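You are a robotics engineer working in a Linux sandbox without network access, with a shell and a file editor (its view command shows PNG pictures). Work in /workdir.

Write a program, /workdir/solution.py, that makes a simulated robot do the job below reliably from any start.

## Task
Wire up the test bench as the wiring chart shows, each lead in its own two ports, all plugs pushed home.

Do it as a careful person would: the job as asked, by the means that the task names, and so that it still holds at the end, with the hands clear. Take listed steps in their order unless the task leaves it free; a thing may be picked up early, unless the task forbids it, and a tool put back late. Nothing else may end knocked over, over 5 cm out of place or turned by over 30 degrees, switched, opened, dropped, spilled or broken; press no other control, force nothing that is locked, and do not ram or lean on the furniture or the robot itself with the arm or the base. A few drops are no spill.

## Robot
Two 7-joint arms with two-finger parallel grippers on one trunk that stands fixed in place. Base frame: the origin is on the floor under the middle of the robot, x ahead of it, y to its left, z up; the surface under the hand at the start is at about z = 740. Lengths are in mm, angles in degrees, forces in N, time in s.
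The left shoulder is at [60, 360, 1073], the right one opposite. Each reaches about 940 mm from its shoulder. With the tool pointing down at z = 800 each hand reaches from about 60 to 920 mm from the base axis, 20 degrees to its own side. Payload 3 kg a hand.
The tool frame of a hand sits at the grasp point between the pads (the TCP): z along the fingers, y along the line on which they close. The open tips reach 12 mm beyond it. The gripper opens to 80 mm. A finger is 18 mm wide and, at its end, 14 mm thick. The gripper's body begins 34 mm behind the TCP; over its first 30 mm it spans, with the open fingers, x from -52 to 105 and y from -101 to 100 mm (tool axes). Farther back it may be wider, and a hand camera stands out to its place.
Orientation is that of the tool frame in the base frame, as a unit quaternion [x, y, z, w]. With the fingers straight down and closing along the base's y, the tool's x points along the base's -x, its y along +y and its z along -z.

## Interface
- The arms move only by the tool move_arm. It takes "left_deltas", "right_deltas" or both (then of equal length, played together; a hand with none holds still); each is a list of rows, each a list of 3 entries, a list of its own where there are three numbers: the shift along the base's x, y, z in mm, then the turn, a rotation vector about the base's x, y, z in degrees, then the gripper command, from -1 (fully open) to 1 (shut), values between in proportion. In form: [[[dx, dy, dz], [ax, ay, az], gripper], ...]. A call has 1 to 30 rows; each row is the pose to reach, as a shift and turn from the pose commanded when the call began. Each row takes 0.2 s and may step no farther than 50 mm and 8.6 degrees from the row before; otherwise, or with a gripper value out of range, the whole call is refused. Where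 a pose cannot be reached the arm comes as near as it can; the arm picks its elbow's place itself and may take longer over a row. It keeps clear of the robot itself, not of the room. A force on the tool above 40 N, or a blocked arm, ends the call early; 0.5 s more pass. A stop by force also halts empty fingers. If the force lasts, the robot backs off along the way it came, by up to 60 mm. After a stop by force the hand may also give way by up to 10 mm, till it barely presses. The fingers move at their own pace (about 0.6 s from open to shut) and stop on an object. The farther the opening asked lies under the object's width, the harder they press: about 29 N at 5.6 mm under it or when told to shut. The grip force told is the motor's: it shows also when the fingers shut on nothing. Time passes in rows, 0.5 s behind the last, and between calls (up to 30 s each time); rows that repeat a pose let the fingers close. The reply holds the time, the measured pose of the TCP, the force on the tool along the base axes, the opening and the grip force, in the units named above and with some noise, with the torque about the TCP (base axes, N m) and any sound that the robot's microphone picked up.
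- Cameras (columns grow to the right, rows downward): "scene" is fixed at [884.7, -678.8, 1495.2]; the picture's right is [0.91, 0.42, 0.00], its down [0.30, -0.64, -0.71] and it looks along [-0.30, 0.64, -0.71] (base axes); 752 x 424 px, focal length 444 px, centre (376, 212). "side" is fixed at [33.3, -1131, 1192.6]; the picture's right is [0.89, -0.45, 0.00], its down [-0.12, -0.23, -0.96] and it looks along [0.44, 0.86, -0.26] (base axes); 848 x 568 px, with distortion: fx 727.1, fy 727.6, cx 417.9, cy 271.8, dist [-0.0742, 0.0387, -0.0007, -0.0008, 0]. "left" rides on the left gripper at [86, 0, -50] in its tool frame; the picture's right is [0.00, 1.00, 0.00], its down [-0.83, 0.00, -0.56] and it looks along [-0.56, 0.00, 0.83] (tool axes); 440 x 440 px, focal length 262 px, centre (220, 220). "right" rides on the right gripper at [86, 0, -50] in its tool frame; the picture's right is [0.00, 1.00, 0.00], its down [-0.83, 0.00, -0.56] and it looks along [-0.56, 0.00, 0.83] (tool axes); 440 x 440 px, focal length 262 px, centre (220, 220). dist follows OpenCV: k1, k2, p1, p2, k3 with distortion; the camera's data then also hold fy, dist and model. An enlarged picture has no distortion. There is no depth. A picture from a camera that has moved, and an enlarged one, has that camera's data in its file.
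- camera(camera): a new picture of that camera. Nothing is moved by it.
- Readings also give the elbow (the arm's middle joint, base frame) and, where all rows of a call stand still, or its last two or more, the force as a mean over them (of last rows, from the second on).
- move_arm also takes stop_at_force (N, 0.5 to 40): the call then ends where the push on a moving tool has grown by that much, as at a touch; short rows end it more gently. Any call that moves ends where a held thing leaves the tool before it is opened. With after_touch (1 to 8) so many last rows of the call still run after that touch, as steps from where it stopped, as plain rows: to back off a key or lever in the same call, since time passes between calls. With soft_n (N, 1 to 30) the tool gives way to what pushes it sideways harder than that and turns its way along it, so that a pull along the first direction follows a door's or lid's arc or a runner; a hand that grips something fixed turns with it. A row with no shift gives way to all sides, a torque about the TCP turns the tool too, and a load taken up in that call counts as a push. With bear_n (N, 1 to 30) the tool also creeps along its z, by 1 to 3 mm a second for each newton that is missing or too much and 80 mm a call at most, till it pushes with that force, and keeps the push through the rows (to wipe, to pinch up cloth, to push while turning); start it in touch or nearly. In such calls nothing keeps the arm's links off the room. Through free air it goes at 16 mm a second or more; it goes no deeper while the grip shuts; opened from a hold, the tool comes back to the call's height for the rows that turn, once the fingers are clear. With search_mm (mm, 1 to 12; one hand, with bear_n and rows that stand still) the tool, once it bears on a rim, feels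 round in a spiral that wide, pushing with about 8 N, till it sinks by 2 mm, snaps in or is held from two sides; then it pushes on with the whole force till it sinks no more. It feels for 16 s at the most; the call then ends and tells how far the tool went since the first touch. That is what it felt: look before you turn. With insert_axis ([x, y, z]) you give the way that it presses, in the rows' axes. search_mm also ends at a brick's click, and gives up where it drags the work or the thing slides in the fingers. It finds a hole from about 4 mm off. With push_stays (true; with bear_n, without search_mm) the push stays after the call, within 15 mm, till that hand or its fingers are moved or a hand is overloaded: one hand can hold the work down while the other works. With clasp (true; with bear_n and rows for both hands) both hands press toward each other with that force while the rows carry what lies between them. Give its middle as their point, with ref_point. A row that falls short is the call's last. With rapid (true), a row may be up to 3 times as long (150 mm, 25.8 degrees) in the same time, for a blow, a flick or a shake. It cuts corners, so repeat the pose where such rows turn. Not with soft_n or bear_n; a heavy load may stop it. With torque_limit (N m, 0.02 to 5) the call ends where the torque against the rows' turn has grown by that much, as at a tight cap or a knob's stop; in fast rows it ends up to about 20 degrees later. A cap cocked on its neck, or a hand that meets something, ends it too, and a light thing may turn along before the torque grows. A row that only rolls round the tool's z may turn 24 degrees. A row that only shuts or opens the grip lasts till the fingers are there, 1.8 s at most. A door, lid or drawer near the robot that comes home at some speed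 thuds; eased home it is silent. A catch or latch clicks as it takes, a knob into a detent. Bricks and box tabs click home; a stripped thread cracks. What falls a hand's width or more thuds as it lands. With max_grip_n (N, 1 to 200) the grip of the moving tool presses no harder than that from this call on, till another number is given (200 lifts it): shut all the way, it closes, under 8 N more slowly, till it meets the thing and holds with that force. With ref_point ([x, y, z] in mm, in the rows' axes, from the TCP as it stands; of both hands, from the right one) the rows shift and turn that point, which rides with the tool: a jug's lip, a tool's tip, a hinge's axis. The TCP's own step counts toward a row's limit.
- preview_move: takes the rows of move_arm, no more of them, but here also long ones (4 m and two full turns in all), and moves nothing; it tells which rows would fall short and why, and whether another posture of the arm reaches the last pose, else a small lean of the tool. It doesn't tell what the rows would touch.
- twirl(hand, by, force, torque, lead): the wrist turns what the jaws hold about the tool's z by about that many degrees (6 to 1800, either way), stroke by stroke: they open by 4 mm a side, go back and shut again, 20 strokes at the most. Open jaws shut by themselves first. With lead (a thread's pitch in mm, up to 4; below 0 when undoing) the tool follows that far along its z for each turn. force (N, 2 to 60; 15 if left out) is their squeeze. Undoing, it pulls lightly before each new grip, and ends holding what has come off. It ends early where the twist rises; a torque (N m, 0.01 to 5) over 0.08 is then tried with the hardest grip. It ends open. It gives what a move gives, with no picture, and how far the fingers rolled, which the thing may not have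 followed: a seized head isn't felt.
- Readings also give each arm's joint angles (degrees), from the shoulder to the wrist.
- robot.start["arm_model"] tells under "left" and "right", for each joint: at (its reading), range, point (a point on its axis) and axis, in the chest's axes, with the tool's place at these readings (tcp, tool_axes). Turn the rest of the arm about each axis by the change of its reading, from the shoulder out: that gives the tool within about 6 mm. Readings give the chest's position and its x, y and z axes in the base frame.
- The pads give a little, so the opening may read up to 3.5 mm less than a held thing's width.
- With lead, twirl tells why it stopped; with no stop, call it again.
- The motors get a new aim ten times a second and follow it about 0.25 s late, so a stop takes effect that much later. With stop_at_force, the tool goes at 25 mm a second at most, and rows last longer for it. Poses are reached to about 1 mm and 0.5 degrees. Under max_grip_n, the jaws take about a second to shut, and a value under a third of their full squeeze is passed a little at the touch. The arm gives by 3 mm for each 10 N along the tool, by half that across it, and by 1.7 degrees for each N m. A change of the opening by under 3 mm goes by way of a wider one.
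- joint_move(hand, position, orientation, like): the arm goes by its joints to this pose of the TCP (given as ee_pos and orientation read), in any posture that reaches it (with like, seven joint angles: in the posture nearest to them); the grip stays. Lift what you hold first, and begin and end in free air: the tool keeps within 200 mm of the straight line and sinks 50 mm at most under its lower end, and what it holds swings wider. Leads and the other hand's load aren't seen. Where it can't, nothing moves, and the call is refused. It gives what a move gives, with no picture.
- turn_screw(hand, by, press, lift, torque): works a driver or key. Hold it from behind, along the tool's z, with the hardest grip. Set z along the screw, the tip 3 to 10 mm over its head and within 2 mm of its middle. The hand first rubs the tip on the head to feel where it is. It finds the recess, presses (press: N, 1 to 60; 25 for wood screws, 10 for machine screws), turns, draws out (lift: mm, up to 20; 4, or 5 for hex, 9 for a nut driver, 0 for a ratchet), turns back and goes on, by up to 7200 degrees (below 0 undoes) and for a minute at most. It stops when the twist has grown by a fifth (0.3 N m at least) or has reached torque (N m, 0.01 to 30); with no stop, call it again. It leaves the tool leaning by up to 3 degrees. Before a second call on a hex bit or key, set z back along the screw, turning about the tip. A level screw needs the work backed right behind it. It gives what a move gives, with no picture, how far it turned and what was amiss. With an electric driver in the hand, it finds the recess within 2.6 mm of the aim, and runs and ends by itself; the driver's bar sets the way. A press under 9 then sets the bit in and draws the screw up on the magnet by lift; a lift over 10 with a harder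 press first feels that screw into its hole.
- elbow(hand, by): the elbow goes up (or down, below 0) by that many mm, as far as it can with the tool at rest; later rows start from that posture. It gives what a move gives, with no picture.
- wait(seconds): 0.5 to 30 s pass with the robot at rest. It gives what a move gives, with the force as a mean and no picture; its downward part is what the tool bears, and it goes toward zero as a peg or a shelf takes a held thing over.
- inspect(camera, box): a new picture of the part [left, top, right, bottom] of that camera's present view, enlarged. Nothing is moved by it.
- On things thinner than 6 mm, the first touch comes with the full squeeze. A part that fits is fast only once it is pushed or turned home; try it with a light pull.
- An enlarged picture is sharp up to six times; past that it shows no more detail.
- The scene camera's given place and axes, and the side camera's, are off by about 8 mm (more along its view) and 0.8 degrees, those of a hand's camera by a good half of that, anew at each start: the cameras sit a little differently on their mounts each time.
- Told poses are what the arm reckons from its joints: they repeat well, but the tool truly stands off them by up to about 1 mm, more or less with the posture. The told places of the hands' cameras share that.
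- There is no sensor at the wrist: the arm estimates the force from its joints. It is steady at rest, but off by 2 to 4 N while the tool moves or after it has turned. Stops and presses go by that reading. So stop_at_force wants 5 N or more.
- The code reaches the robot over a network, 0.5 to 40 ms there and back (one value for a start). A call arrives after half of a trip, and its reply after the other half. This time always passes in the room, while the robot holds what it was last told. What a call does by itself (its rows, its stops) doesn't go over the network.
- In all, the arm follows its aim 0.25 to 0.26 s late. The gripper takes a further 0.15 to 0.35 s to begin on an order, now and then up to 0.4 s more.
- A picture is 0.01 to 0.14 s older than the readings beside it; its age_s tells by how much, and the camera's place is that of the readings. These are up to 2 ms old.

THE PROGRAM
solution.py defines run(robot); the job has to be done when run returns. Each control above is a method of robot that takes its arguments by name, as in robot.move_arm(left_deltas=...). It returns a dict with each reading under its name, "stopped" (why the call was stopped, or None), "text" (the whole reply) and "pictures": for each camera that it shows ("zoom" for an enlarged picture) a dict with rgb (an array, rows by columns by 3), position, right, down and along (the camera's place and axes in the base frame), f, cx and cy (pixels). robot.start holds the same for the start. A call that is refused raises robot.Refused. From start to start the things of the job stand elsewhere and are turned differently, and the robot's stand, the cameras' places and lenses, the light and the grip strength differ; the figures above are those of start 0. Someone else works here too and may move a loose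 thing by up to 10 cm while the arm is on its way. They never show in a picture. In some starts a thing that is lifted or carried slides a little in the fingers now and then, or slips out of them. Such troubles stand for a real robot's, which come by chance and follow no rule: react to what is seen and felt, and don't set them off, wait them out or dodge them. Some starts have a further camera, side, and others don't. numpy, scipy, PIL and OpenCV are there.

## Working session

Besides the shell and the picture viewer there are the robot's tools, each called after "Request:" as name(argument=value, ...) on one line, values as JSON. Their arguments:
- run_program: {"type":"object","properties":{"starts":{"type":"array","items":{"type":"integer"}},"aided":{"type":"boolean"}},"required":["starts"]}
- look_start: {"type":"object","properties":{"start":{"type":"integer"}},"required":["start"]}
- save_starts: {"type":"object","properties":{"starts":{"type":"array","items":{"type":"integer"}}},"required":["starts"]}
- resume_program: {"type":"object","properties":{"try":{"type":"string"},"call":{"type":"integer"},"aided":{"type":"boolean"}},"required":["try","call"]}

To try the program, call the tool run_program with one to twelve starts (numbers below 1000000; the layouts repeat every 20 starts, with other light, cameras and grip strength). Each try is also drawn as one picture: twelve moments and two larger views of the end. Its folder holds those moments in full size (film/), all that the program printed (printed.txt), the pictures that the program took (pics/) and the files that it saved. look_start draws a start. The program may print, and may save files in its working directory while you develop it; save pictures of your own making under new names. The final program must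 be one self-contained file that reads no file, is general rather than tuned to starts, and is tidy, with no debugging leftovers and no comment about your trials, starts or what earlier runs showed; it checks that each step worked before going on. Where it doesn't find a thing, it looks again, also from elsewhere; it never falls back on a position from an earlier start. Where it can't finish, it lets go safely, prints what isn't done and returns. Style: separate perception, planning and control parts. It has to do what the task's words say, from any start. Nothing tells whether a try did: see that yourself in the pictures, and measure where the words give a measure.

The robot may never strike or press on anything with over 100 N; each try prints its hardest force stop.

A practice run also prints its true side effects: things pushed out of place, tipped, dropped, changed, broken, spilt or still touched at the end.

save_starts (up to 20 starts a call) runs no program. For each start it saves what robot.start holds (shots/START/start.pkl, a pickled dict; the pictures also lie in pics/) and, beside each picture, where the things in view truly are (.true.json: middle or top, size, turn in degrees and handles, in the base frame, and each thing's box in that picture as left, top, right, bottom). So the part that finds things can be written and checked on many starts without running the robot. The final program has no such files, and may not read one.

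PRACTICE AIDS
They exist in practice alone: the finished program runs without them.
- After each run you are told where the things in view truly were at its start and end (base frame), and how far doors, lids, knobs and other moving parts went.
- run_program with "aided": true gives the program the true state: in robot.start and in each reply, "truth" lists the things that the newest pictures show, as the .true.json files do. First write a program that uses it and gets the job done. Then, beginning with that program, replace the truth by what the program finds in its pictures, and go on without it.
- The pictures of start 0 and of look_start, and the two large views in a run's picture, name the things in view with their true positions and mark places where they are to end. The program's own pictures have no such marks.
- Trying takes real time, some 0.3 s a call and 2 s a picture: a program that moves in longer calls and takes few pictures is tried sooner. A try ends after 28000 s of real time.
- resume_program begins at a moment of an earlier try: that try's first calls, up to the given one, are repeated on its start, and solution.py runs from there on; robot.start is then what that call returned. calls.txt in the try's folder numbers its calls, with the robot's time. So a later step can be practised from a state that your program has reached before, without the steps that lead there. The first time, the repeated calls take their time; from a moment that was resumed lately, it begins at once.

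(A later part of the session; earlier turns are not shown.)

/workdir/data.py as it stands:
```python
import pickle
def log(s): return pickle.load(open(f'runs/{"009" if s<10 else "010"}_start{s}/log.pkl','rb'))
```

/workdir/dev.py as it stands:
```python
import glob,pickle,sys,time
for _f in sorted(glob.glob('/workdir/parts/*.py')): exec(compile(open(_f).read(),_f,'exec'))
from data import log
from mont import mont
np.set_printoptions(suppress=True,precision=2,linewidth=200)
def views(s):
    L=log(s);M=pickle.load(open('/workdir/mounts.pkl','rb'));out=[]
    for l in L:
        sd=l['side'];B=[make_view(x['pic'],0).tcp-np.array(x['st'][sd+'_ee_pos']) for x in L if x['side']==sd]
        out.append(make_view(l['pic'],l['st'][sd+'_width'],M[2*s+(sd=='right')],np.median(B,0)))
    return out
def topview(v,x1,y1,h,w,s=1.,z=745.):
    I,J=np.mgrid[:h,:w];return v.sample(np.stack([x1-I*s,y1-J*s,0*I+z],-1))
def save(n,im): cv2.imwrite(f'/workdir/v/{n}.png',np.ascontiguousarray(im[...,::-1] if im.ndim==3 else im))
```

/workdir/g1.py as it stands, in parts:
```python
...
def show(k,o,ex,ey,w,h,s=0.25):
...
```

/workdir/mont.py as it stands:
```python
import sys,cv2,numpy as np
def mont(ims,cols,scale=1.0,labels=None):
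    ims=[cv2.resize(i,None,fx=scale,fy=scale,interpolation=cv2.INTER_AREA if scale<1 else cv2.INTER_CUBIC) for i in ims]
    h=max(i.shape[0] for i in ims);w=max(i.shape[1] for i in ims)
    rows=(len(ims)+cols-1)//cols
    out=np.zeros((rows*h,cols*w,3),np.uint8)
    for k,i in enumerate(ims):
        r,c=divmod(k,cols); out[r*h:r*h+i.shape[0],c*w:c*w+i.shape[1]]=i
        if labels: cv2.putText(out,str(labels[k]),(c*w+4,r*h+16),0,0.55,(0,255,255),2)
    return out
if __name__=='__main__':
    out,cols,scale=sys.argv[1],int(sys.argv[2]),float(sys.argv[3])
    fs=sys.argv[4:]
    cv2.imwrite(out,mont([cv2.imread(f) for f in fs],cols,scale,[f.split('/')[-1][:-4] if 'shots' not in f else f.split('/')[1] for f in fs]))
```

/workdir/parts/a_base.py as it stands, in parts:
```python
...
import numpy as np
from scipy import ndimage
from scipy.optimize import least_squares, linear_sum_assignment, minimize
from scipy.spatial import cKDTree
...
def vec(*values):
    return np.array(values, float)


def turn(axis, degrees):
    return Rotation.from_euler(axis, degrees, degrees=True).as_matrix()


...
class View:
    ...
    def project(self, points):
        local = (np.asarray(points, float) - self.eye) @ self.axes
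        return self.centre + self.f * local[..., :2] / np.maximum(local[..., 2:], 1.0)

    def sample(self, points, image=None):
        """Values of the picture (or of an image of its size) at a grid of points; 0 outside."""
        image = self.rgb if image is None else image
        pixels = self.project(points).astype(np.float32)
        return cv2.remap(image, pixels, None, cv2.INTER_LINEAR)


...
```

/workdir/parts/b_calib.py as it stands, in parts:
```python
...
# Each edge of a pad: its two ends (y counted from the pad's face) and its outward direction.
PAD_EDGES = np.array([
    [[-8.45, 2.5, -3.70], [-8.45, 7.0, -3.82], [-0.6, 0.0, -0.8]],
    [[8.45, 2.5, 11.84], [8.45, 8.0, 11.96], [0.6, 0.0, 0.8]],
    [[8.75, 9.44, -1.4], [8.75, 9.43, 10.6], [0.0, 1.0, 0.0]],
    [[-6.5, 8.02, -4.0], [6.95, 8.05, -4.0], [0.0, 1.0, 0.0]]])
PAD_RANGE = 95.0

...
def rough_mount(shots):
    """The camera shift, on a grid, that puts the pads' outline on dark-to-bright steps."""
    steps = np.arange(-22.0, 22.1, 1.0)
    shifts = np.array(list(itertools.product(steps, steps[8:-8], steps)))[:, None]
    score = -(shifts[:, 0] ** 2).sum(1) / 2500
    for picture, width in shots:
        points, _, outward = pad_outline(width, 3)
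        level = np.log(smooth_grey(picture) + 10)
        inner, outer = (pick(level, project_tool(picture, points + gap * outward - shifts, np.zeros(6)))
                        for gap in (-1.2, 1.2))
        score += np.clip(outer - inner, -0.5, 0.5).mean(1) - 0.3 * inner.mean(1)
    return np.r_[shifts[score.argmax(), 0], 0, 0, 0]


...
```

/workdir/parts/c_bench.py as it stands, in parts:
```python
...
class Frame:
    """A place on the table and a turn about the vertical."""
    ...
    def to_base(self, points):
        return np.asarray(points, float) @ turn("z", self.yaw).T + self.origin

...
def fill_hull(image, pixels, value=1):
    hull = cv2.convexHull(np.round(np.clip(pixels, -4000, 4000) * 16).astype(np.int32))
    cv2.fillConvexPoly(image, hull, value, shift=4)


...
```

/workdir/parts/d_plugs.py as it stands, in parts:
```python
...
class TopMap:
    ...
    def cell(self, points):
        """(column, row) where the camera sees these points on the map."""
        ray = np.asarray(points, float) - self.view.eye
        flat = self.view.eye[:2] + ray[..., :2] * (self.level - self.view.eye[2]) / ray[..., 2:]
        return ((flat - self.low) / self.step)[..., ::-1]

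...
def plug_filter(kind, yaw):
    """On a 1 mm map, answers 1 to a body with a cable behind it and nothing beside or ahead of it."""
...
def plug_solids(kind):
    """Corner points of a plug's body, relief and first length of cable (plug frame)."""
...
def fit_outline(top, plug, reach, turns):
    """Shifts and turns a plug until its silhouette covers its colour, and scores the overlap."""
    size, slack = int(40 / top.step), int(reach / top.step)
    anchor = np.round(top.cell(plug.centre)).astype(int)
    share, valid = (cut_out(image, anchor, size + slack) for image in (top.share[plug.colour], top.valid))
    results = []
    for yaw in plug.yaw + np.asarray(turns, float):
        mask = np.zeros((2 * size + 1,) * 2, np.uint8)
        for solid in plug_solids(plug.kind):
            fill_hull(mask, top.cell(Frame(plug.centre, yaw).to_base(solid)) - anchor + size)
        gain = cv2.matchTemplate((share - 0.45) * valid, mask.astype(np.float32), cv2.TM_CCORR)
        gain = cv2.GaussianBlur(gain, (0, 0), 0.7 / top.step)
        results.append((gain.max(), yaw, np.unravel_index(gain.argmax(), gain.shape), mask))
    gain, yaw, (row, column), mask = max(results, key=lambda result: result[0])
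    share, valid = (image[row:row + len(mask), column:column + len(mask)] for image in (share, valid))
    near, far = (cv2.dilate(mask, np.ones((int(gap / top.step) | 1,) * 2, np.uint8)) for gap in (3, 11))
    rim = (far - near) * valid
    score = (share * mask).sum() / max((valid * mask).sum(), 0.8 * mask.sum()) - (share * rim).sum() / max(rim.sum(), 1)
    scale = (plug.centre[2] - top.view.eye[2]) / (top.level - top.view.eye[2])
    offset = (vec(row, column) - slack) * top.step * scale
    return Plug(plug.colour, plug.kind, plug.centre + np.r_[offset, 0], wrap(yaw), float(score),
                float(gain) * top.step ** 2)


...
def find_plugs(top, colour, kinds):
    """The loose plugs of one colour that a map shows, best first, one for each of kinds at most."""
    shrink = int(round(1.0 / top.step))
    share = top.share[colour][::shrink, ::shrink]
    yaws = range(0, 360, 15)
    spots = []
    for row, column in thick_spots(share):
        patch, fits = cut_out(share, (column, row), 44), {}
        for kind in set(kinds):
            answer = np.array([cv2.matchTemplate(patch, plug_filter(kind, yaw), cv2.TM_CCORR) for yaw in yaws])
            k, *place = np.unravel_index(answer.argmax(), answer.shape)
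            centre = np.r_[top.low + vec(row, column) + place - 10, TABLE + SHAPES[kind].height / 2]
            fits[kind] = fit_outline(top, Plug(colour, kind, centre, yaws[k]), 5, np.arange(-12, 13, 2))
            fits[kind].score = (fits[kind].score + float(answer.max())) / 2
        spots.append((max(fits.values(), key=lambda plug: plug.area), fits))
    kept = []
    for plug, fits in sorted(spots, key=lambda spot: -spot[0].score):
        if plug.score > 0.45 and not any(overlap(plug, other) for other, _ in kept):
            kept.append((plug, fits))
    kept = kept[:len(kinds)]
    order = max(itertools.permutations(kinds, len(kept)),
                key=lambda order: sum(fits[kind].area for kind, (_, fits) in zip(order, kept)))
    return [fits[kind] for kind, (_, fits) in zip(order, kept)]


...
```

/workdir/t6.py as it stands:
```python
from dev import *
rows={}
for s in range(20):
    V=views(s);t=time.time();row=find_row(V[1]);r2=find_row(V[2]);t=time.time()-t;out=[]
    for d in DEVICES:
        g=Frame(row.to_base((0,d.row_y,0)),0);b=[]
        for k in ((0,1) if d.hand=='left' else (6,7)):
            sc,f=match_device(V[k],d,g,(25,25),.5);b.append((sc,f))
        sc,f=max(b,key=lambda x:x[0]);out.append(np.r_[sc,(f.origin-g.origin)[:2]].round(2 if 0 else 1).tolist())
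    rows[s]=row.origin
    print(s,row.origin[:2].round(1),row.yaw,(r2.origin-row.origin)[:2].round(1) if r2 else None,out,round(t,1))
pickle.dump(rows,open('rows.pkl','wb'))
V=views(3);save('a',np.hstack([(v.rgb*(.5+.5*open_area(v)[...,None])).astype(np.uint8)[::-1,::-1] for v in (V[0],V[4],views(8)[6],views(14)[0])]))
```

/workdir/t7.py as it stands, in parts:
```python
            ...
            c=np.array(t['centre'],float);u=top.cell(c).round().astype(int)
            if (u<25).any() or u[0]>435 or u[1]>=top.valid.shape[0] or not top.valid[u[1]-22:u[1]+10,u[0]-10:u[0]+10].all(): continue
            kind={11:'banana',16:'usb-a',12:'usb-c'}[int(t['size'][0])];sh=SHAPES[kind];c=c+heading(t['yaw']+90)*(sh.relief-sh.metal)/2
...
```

```bash
cd /workdir; python3 - <<'E'
from dev import *
Rg=turn('y',-.2);c=vec(0,0,4)
print(((PAD_EDGES[:,:2]-c)@Rg.T+c+(0,0,-1.9)).round(2).tolist())
E
python3 - <<'E'
s=open('/workdir/parts/b_calib.py').read()
a=s.index('PAD_EDGES = ');b=s.index('PAD_RANGE =')
s=s[:a]+'''PAD_EDGES = np.array([
    [[-8.42, 2.5, -5.63], [-8.42, 7.0, -5.75], [-0.6, 0.0, -0.8]],
    [[8.42, 2.5, 9.97], [8.42, 8.0, 10.09], [0.6, 0.0, 0.8]],
    [[8.77, 9.44, -3.27], [8.73, 9.43, 8.73], [0.0, 1.0, 0.0]],
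    [[-6.47, 8.02, -5.92], [6.98, 8.05, -5.88], [0.0, 1.0, 0.0]]])
'''+s[b:]
s=s.replace("steps = np.arange(-22.0, 22.1, 1.0)","steps = np.arange(-22.5, 22.6, 1.5)").replace("steps[8:-8]","steps[6:-6]").replace("for gap in (-1.2, 1.2)","for gap in (-1.4, 1.4)")
open('/workdir/parts/b_calib.py','w').write(s)
s=open('/workdir/parts/d_plugs.py').read()
s=s.replace('''        mask = np.zeros((2 * size + 1,) * 2, np.uint8)
        for solid in plug_solids(plug.kind):
            fill_hull(mask, top.cell(Frame(plug.centre, yaw).to_base(solid)) - anchor + size)
        gain = cv2.matchTemplate((share - 0.45) * valid, mask.astype(np.float32), cv2.TM_CCORR)
        gain = cv2.GaussianBlur(gain, (0, 0), 0.7 / top.step)
''','''        mask, lit = np.zeros((2, 2 * size + 1, 2 * size + 1), np.uint8)
        for solid in plug_solids(plug.kind):
            cells = top.cell(Frame(plug.centre, yaw).to_base(solid)) - anchor + size
            fill_hull(mask, cells)
            fill_hull(lit, cells[solid[:, 2] > -0.1])
        gain = correlate(evidence, lit) + correlate(np.maximum(evidence, 0), mask - lit * mask)
        gain = cv2.GaussianBlur(gain, (0, 0), 0.7 / top.step)
''').replace("    results = []\n    for yaw in plug","    evidence, results = (share - 0.45) * valid, []\n    for yaw in plug")
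s=s.replace("cv2.matchTemplate(patch, plug_filter(kind, yaw), cv2.TM_CCORR)","correlate(patch, plug_filter(kind, yaw))")
open('/workdir/parts/d_plugs.py','w').write(s)
s=open('/workdir/parts/a_base.py').read()
s=s.replace("from scipy import ndimage\n","from scipy import ndimage, signal\n")+'''
def correlate(image, kernel):
    """The kernel's answer at each place where it lies wholly inside the image."""
    return signal.fftconvolve(image, kernel[::-1, ::-1].astype(np.float32), mode="valid")

'''
open('/workdir/parts/a_base.py','w').write(s)
E
sed -i '/^for s in (0,1,2)/,$d' t3.py; python3 t3.py; python3 t6.py | cut -c1-150 | awk 'NR%3==0'; sed -i 's/if (u<25).any() or u\[0\]>435/if (u<25).any() or u[0]>top.valid.shape[1]-25/' t7.py; python3 t7.py | grep -E "BAD|MISS|FP|^\[" | sed -E "s/'[go][AC][0-9]+[^']*',? ?//g"
```

```text
[[[-8.42, 2.5, -5.63], [-8.42, 7.0, -5.75]], [[8.42, 2.5, 9.97], [8.42, 8.0, 10.09]], [[8.77, 9.44, -3.27], [8.73, 9.43, 8.73]], [[-6.47, 8.02, -5.92], [6.98, 8.05, -5.88]]]
26.561532735824585 [ 0.06  0.02 -0.65 -0.01  0.   -0.03] [4.4  2.78 5.26 0.23 0.31 0.27] [0.02 0.01 0.03 0.02 0.   0.  ]
2 [620.7  -0.4] -0.5 None [[0.7, -2.6, 1.1], [0.7, -2.9, -0.4], [0.8, 0.0, -0.5], [0.7, 2.1, 2.8], [0.8, 4.5, 1.0]] 3.9
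5 [717.3  -1. ] 0.5 None [[0.8, 3.1, 0.8], [0.8, 1.9, 0.1], [0.8, 0.5, 0.5], [0.5, -0.6, 1.6], [0.9, -3.0, 1.0]] 4.2
8 [669.  149.6] 0.0 None [[0.7, -0.5, 1.2], [0.8, -1.0, -0.3], [0.8, -0.5, -0.5], [0.6, -1.6, 0.3], [0.9, -2.0, 1.0]] 4.0
11 [721.4   0.3] -0.5 None [[0.7, -2.4, 0.8], [0.7, -2.4, -0.5], [0.7, 0.0, -0.5], [0.5, 0.6, 0.8], [0.9, 1.5, -0.5]] 3.3
14 [616.4   0.4] 0.5 None [[0.7, 1.7, 0.2], [0.7, 0.8, 0.9], [0.8, 0.5, 0.5], [0.6, -0.4, 0.1], [0.9, -2.5, 0.0]] 4.1
17 [670.9  49.9] 0.5 None [[0.7, 0.5, 1.2], [0.8, -0.5, 0.8], [0.8, -0.5, 0.5], [0.6, -4.1, -0.1], [0.9, -6.0, -0.5]] 4.0
5 ['FP 1 black 0.47', ]
9 ['MISS 1 black plug', ]
13 ['BAD 1 white plug usb-a usb-c -5', 'FP 1 black 0.73', ]
14 ['BAD 1 white plug usb-a usb-c 2', 'FP 1 black 0.46', ]
15 ['BAD 1 white plug usb-a usb-c 2', ]
18 ['FP 1 black 0.54', ]
[ 2.17 -0.76 -0.14 -0.    0.77] [2.8  1.37 0.86 1.56 0.06] [0.62 0.65 0.69 0.77] 96.8501489162445
```

```bash
cd /workdir; python3 - <<'E'
from dev import *
save('a',mont([log(s)[2]['pic']['rgb'][::-1,::-1][100:380].copy() for s in range(20)],5,.85,list(range(20))))
E
```

```text
(no output)
```

View /workdir/v/a.png

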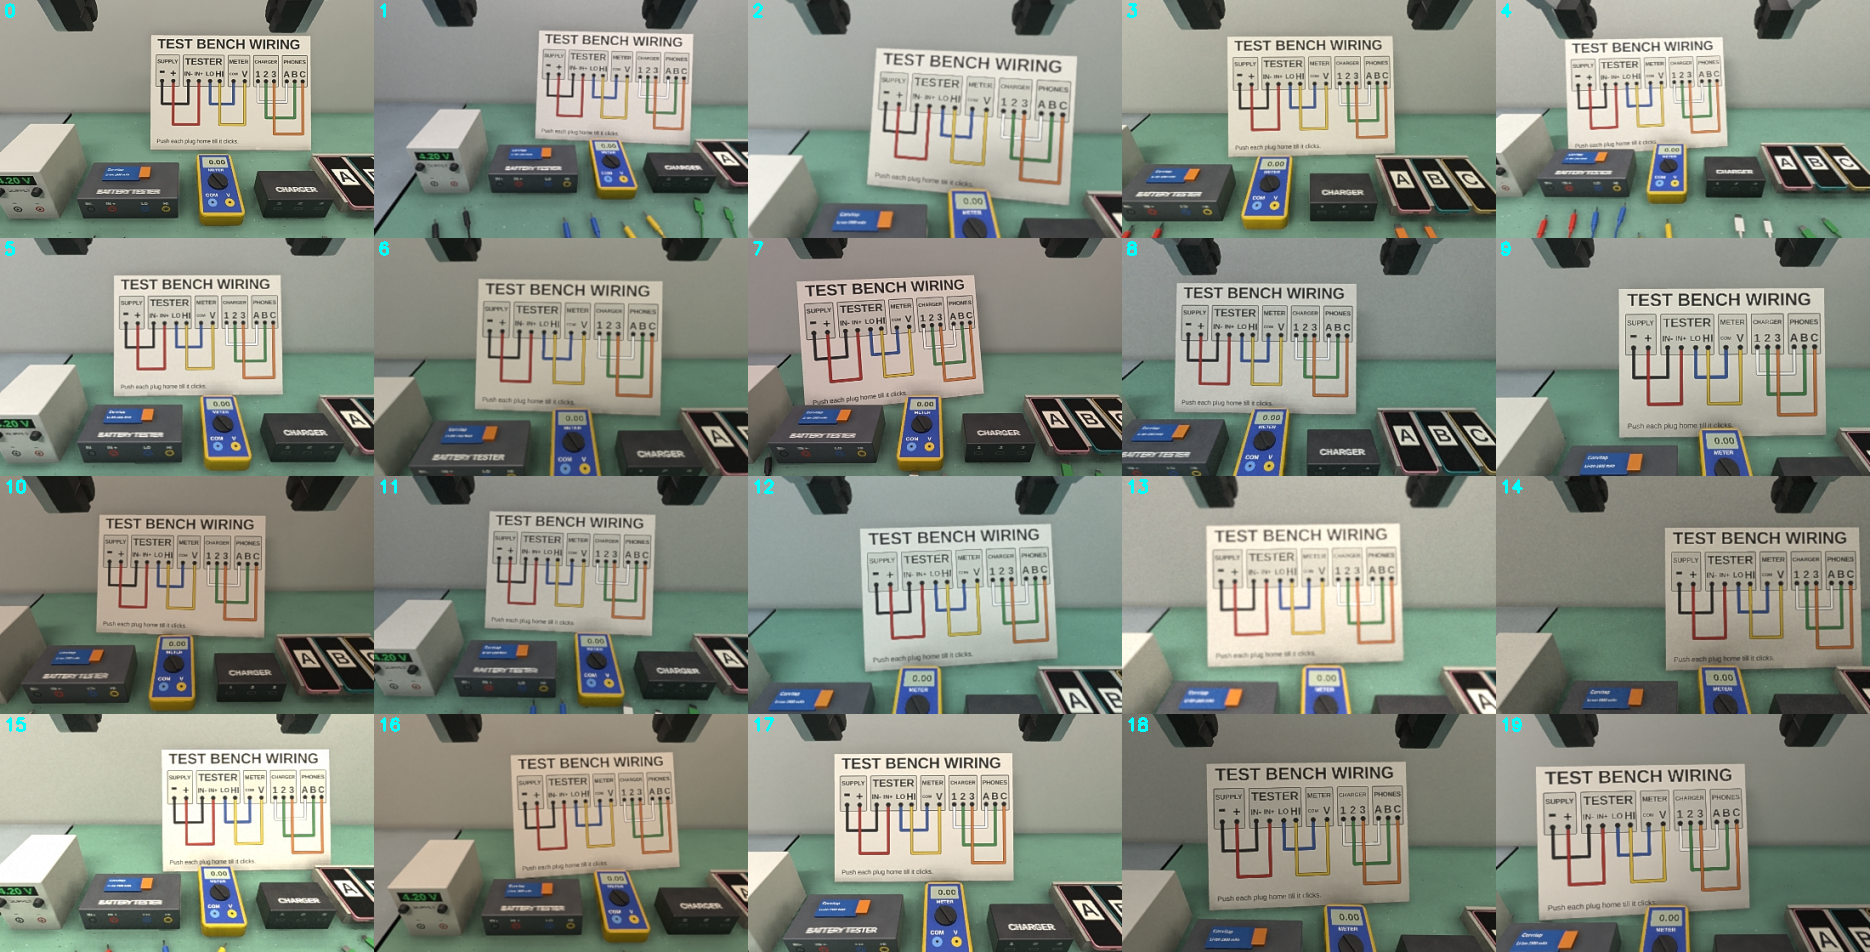

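```bash
cd /workdir; cat > t11.py <<'E'
from dev import *
V=views(3);v=V[3]
uv=439-np.array([[58,90],[386,89],[60,328],[391,322]],float)
def P(q,a,b): x,y,yaw,t,w,h=q;return Frame(vec(x,y,0),yaw).to_base(np.stack([b*np.sin(np.radians(t)),a,741+b*np.cos(np.radians(t))],-1))
s=least_squares(lambda q:(v.project(P(q,q[4]/2*vec(1,-1,1,-1),q[5]*vec(1,1,0,0)))-uv).ravel(),[900,50,0,20,380,280]);q=s.x;print(q,s.fun)
b,a=np.mgrid[320:-20:-.5,220:-220:-.5]
ims=[V[k].sample(P(q,a,b)) for k in (3,1)];save('a',np.hstack(ims))
g=ims[0].astype(float).mean(2);r=ndimage.gaussian_laplace(g,5);pk=np.argwhere((r==ndimage.maximum_filter(r,15))&(r>.75*r[250:400].max()));print([(a[tuple(p)],b[tuple(p)]) for p in sorted(pk.tolist(),key=lambda p:p[1]) if 150<b[tuple(p)]<185].__repr__().replace('np.float64',''))
E
python3 t11.py
```

```text
[897.47  12.21   1.7   30.02 424.83 303.63] [-0.23 -0.21 -0.19  0.22  0.23 -0.15  0.2   0.15]
[((184.0), (184.0)), ((183.5), (153.0)), ((153.0), (183.5)), ((113.0), (154.5)), ((112.5), (183.5)), ((85.5), (184.0)), ((55.5), (184.0)), ((31.0), (183.5)), ((-8.0), (183.5)), ((-37.0), (184.0)), ((-70.5), (182.5)), ((-92.0), (183.5)), ((-114.0), (183.5)), ((-149.5), (183.5)), ((-169.5), (184.0)), ((-190.5), (184.0))]
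```

View /workdir/v/a.png

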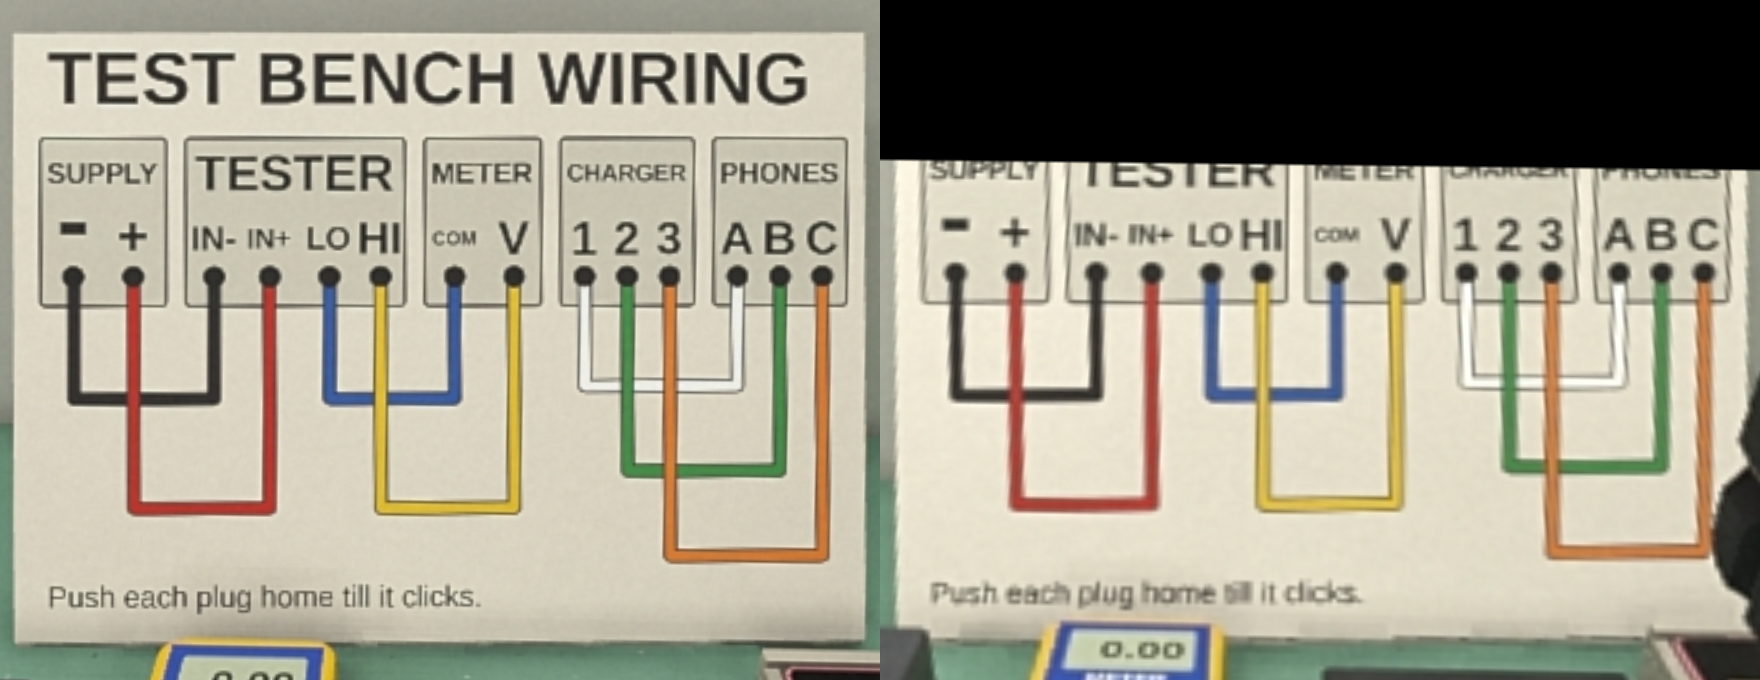

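```bash
cd /workdir; cat > parts/e_chart.py <<'E'

# ----------------------------------------------------------------------------------------------
# Perception: the wiring chart
# ----------------------------------------------------------------------------------------------

# The card leans back and shows one dot for each port, in the ports' order, with its lead below.
CHART_LEAN, CHART_DOT_HEIGHT = 30.0, 182.0
CHART_DOTS = vec(183.5, 153.5, 113, 85.5, 55.5, 30, -7, -36.5, -72, -93.5, -114.5, -148.5, -169.5, -190.5)
CHART_INKS = {"black": (0.2, 0.2, 0.22), "red": (0.87, 0.24, 0.25), "blue": (0.26, 0.43, 0.84),
              "yellow": (0.98, 0.87, 0.27), "white": (1.05, 1.06, 1.12), "green": (0.29, 0.62, 0.36),
              "orange": (0.97, 0.55, 0.25)}


def chart_points(across, up):
    across, up = np.broadcast_arrays(across, up)
    return np.stack([up * np.sin(np.radians(CHART_LEAN)), across, TABLE + 1 + up * np.cos(np.radians(CHART_LEAN))], -1)


def find_chart(view, guess, reach, step, turns):
    """The chart's frame near a guess, from its row of black dots; None if they don't show."""
    level = np.log(view.rgb.max(2).astype(np.float32) + 10)
    probes = chart_points(CHART_DOTS[:, None] + vec(0, -9.5, 9.5, 0), CHART_DOT_HEIGHT + vec(0, -4, -4, 7.5))
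    shifts = np.array(list(itertools.product(*(np.arange(-r, r + 1e-6, step) for r in reach), [0.0])))
    best = (0.25, None)
    for yaw in guess.yaw + np.asarray(turns, float):
        points = Frame(guess.origin, yaw).to_base(probes).reshape(-1, 3) + shifts[:, None]
        values = np.concatenate([view.sample(part, level) for part in np.array_split(points, 4)]).reshape(len(shifts), -1, 4)
        depth = np.minimum(values[..., 1:3].min(-1), values[..., 3] + 0.3) - values[..., 0]
        score = np.minimum(depth, 1.5).mean(1) - 0.7 * depth.std(1)
        if score.max() > best[0]:
            best = (score.max(), Frame(guess.origin + shifts[score.argmax()], yaw))
    return best[1]


def read_chart(view, chart):
    """The lead's colour for each port, or None if the lines don't pair up clearly."""
    def colours(offset):
        points = chart_points(CHART_DOTS[:, None] + offset, np.linspace(142, 162, 11))
        return np.median(view.sample(chart.to_base(points)), axis=1) + 1.0
    inks = colours(0) / np.maximum(colours(-10.5), colours(10.5))
    slots = [(colour, kind) for colour in COLOURS for kind in KINDS[colour]]
    kinds = [kind for device in DEVICES for _, kind, _ in device.ports]
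    misfit = np.linalg.norm(inks[:, None] - np.array([CHART_INKS[colour] for colour, _ in slots]), axis=2)
    misfit += 9 * (np.array(kinds)[:, None] != np.array([kind for _, kind in slots]))
    ports, chosen = linear_sum_assignment(misfit)
    return [slots[k][0] for k in chosen] if misfit[ports, chosen].max() < 0.42 else None

E
cat > t12.py <<'E'
from dev import *
rows=pickle.load(open('rows.pkl','rb'))
for s in range(20):
    V=views(s);t=time.time()
    c=find_chart(V[2],Frame(rows[s]+(200,-50,0),0),(90,220),2.5,range(-18,19,2));t=time.time()-t
    if c is None: print(s,None);continue
    c=find_chart(V[2],c,(5,5),.5,np.arange(-2,2.1,.5))
    r=read_chart(V[2],c);print(s,(c.origin-rows[s])[:2],c.yaw,r and ''.join(x[0] if x!='black' else 'k' for x in r),round(t,1))
E
python3 t12.py
```

```text
0 [ 197.5 -107.5] 0.0 None 2.5
1 [172.5 -76. ] -4.0 krkrbybywgowgo 2.2
2 [155. -44.] -6.0 krkrbybywgowgo 2.2
3 [ 180.5 -139.5] 2.0 krkrbybywgowgo 2.2
4 [150.   7.] 4.5 krkrbybywgowgo 2.2
5 [181.5 -11.5] 1.5 krkrbybywgowgo 2.2
6 [163. -37.] -3.0 krkrbybywgowgo 2.2
7 [157.    7.5] 9.5 None 2.4
8 [159.  -29.5] -1.0 krkrbybywgowgo 2.3
9 [153.5 -65.5] 0.5 krkrbybywgowgo 2.4
10 [177.  -54.5] -3.0 krkrbybywgowgo 2.3
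11 [180.   8.] -3.0 krkrbybywgowgo 2.5
12 [ 173.5 -142.5] 4.5 krkrbybywgowgo 2.2
13 [171.  -16.5] 2.5 None 2.4
14 [ 165.5 -155. ] 2.0 krkrbybywgowgo 2.3
15 [ 162.5 -137.5] 2.0 krkrbybywgowgo 2.3
16 [170.5 -32.5] 5.5 krkrbybywgowgo 2.2
17 [181.  -7.] 1.0 krkrbybywgowgo 2.4
18 [167.5  12.5] 4.5 krkrbybywgowgo 2.2
19 [151.5 -10.5] 4.0 None 2.4
```

```bash
cd /workdir; sed -i 's/    return \[slots\[k\]\[0\] for k in chosen\] if/    DBG.append((inks, misfit[ports, chosen]))\n&/' parts/e_chart.py; cat > t12.py <<'E'
from dev import *
import dev
dev.DBG=DBG=[]
rows=pickle.load(open('rows.pkl','rb'))
for s in range(20):
    V=views(s)
    c=find_chart(V[2],Frame(rows[s]+(180,-50,0),0),(60,200),2.5,range(-16,17,2));c=find_chart(V[2],c,(5,5),.5,np.arange(-2,2.1,.5))
    read_chart(V[2],c);a=DBG[-1][1];read_chart(V[3],c);print(s,a.max().round(2),a.argmax(),DBG[-1][1])
print(np.median([d[0] for d in DBG[1::2]],0).T)
E
python3 t12.py 2>&1 | cut -c1-140; sed -i '/DBG/d' parts/e_chart.py
```

```text
0 0.62 2 [0.64 0.72 0.56 0.34 0.4  0.23 0.37 0.09 0.14 0.1  0.07 0.09 0.11 0.88]
1 0.29 13 [0.03 0.1  0.03 0.09 0.06 0.07 0.09 0.09 0.14 0.06 0.14 0.17 0.77 0.88]
2 0.23 1 [0.05 0.07 0.06 0.08 0.06 0.04 0.05 0.03 0.1  0.06 0.05 0.1  0.88 1.03]
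3 0.23 1 [0.04 0.1  0.06 0.1  0.07 0.08 0.07 0.04 0.1  0.07 0.08 0.09 0.08 0.1 ]
4 0.27 13 [0.06 0.1  0.07 0.1  0.08 0.08 0.08 0.07 0.07 0.08 0.11 0.08 0.09 0.11]
5 0.26 13 [0.02 0.12 0.1  0.16 0.18 0.12 0.14 0.06 0.15 0.05 0.06 0.18 0.05 0.11]
6 0.24 1 [0.04 0.07 0.04 0.06 0.04 0.03 0.05 0.03 0.12 0.04 0.07 0.15 0.04 0.12]
7 0.68 0 [0.74 0.4  0.42 0.33 0.31 0.39 0.31 0.12 0.28 0.06 0.07 0.17 0.04 0.09]
8 0.24 11 [1.37 0.06 0.04 0.05 0.04 0.04 0.02 0.03 0.13 0.06 0.07 0.13 0.06 0.08]
9 0.34 2 [0.09 0.27 0.11 0.22 0.2  0.11 0.1  0.05 0.12 0.05 0.04 0.77 0.14 0.88]
10 0.25 4 [0.04 0.13 0.02 0.08 0.07 0.04 0.07 0.04 0.18 0.04 0.06 0.18 0.03 0.06]
11 0.28 0 [0.04 0.14 0.04 0.1  0.06 0.06 0.05 0.05 0.16 0.04 0.06 0.18 0.04 0.13]
12 0.22 13 [0.07 0.04 0.07 0.05 0.02 0.04 0.03 0.05 0.06 0.08 0.08 0.08 0.07 0.07]
13 0.52 0 [0.19 0.15 0.08 0.1  0.06 0.05 0.07 0.05 0.05 0.06 0.09 0.06 0.08 0.09]
14 0.21 8 [0.04 0.04 0.04 0.06 0.03 0.03 0.04 0.04 0.76 0.14 0.88 0.14 0.88 1.03]
15 0.22 13 [0.1  0.09 0.09 0.08 0.08 0.08 0.08 0.09 0.12 0.12 0.09 0.14 0.88 1.03]
16 0.24 6 [0.05 0.06 0.04 0.07 0.06 0.05 0.06 0.06 0.18 0.05 0.08 0.19 0.05 0.09]
17 0.29 0 [0.05 0.25 0.09 0.22 0.19 0.19 0.11 0.04 0.16 0.05 0.04 0.15 0.09 0.15]
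18 0.31 8 [0.06 0.28 0.14 0.21 0.22 0.12 0.1  0.04 0.14 0.05 0.03 0.15 0.05 0.12]
19 0.48 2 [0.74 0.35 0.23 0.24 0.21 0.51 0.13 0.06 0.14 0.05 0.04 0.14 0.05 0.1 ]
[[0.23 0.78 0.25 0.78 0.27 1.   0.27 1.   1.12 0.33 0.97 1.12 0.33 0.95]
 [0.23 0.27 0.24 0.27 0.42 0.87 0.42 0.87 1.14 0.65 0.58 1.15 0.65 0.59]
 [0.24 0.25 0.25 0.26 0.78 0.32 0.77 0.31 1.19 0.39 0.3  1.19 0.4  0.33]]
```

```bash
cd /workdir; cat > t12.py <<'E'
from dev import *
rows=pickle.load(open('rows.pkl','rb'));ims=[]
for s in (0,7,19,13,9,17):
    V=views(s)
    c=find_chart(V[2],Frame(rows[s]+(180,-50,0),0),(60,200),2.5,range(-16,17,2));c=find_chart(V[2],c,(5,5),.5,np.arange(-2,2.1,.5))
    b,a=np.mgrid[320:-20:-1,240:-240:-1];im=V[2].sample(c.to_base(chart_points(a,b)))
    for d in CHART_DOTS: cv2.circle(im,(int(240-d),138),2,(255,0,255),-1)
    ims.append(im)
save('a',mont(ims,3,1))
E
python3 t12.py
```

```text
(no output)
```

View /workdir/v/a.png

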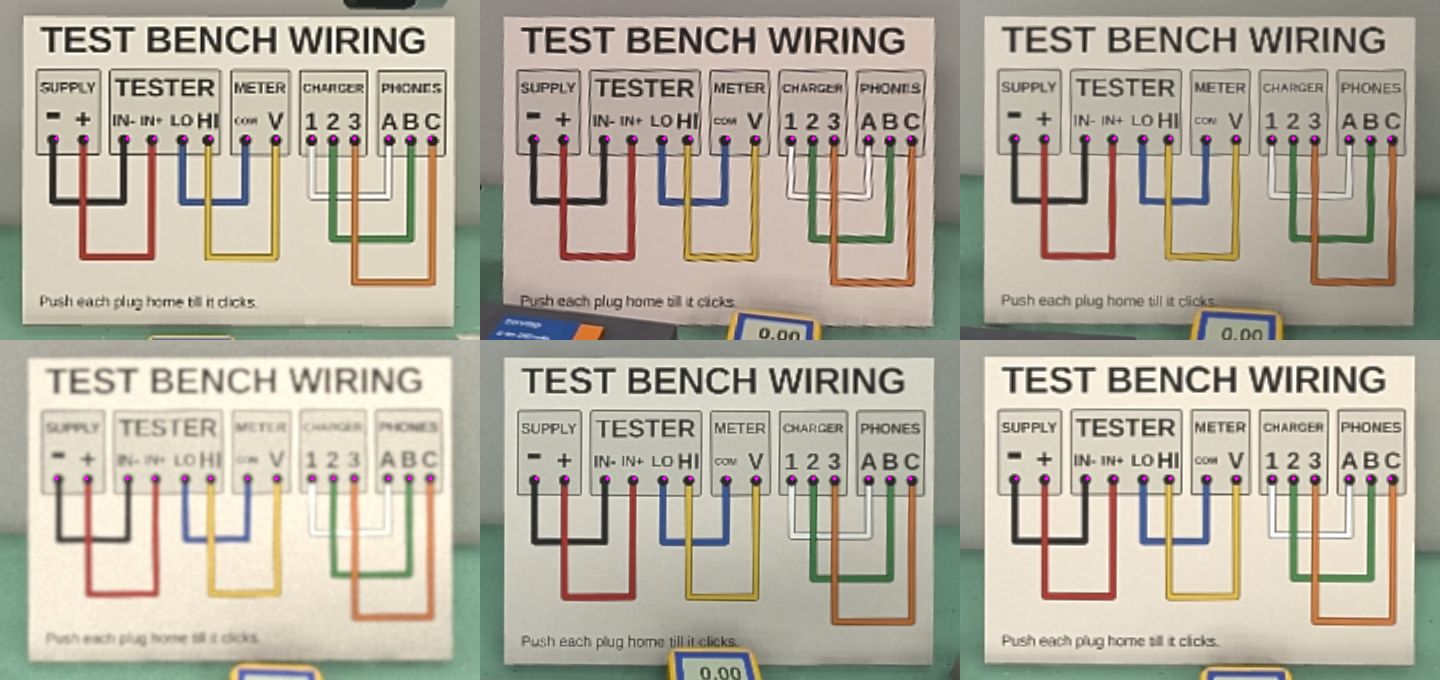

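```bash
cd /workdir; sed -i 's/for r in reach), \[0.0\])))/for r in reach))))/' parts/e_chart.py; cat > t12.py <<'E'
from dev import *
rows=pickle.load(open('rows.pkl','rb'))
for s in range(20):
    V=views(s)
    c=find_chart(V[2],Frame(rows[s]+(180,-50,0),0),(70,210,0),2.5,range(-16,17,2));c=find_chart(V[2],c,(16,5,10),1,np.arange(-2,2.1,.5))
    r=read_chart(V[2],c);print(s,c.origin-rows[s],c.yaw,r and ''.join(x[0] if x!='black' else 'k' for x in r),end=' | ')
E
python3 t12.py
```

```text
0 [ 191.5 -103.5    3. ] -0.5 krkrbybywgowgo | 1 [167. -76.   3.] -3.5 krkrbybywgowgo | 2 [155. -44.   0.] -6.0 krkrbybywgowgo | 3 [ 181. -140.    0.] 2.0 krkrbybywgowgo | 4 [147.    5.5   2. ] 5.0 krkrbybywgowgo | 5 [177.   -9.5   2. ] 1.0 krkrbybywgowgo | 6 [161.5 -37.    1. ] -3.0 krkrbybywgowgo | 7 [147.5   9.5   4. ] 9.5 None | 8 [157.5 -29.5   1. ] -1.0 krkrbybywgowgo | 9 [149.5 -63.5   3. ] 0.5 krkrbybywgowgo | 10 [178.5 -54.5  -1. ] -3.0 krkrbybywgowgo | 11 [178.   8.   2.] -3.0 krkrbybywgowgo | 12 [ 175. -143.   -1.] 4.5 krkrbybywgowgo | 13 [175. -18.  -3.] 3.0 krkrbybywgowgo | 14 [ 164. -154.    1.] 2.0 krkrbybywgowgo | 15 [ 162.5 -137.5    0. ] 2.0 krkrbybywgowgo | 16 [170.5 -32.5   0. ] 5.5 krkrbybywgowgo | 17 [177.  -7.   3.] 1.0 krkrbybywgowgo | 18 [165.   12.5   2. ] 4.5 krkrbybywgowgo | 19 [147.5  -9.    3. ] 3.5 krkrbybywgowgo | 
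```

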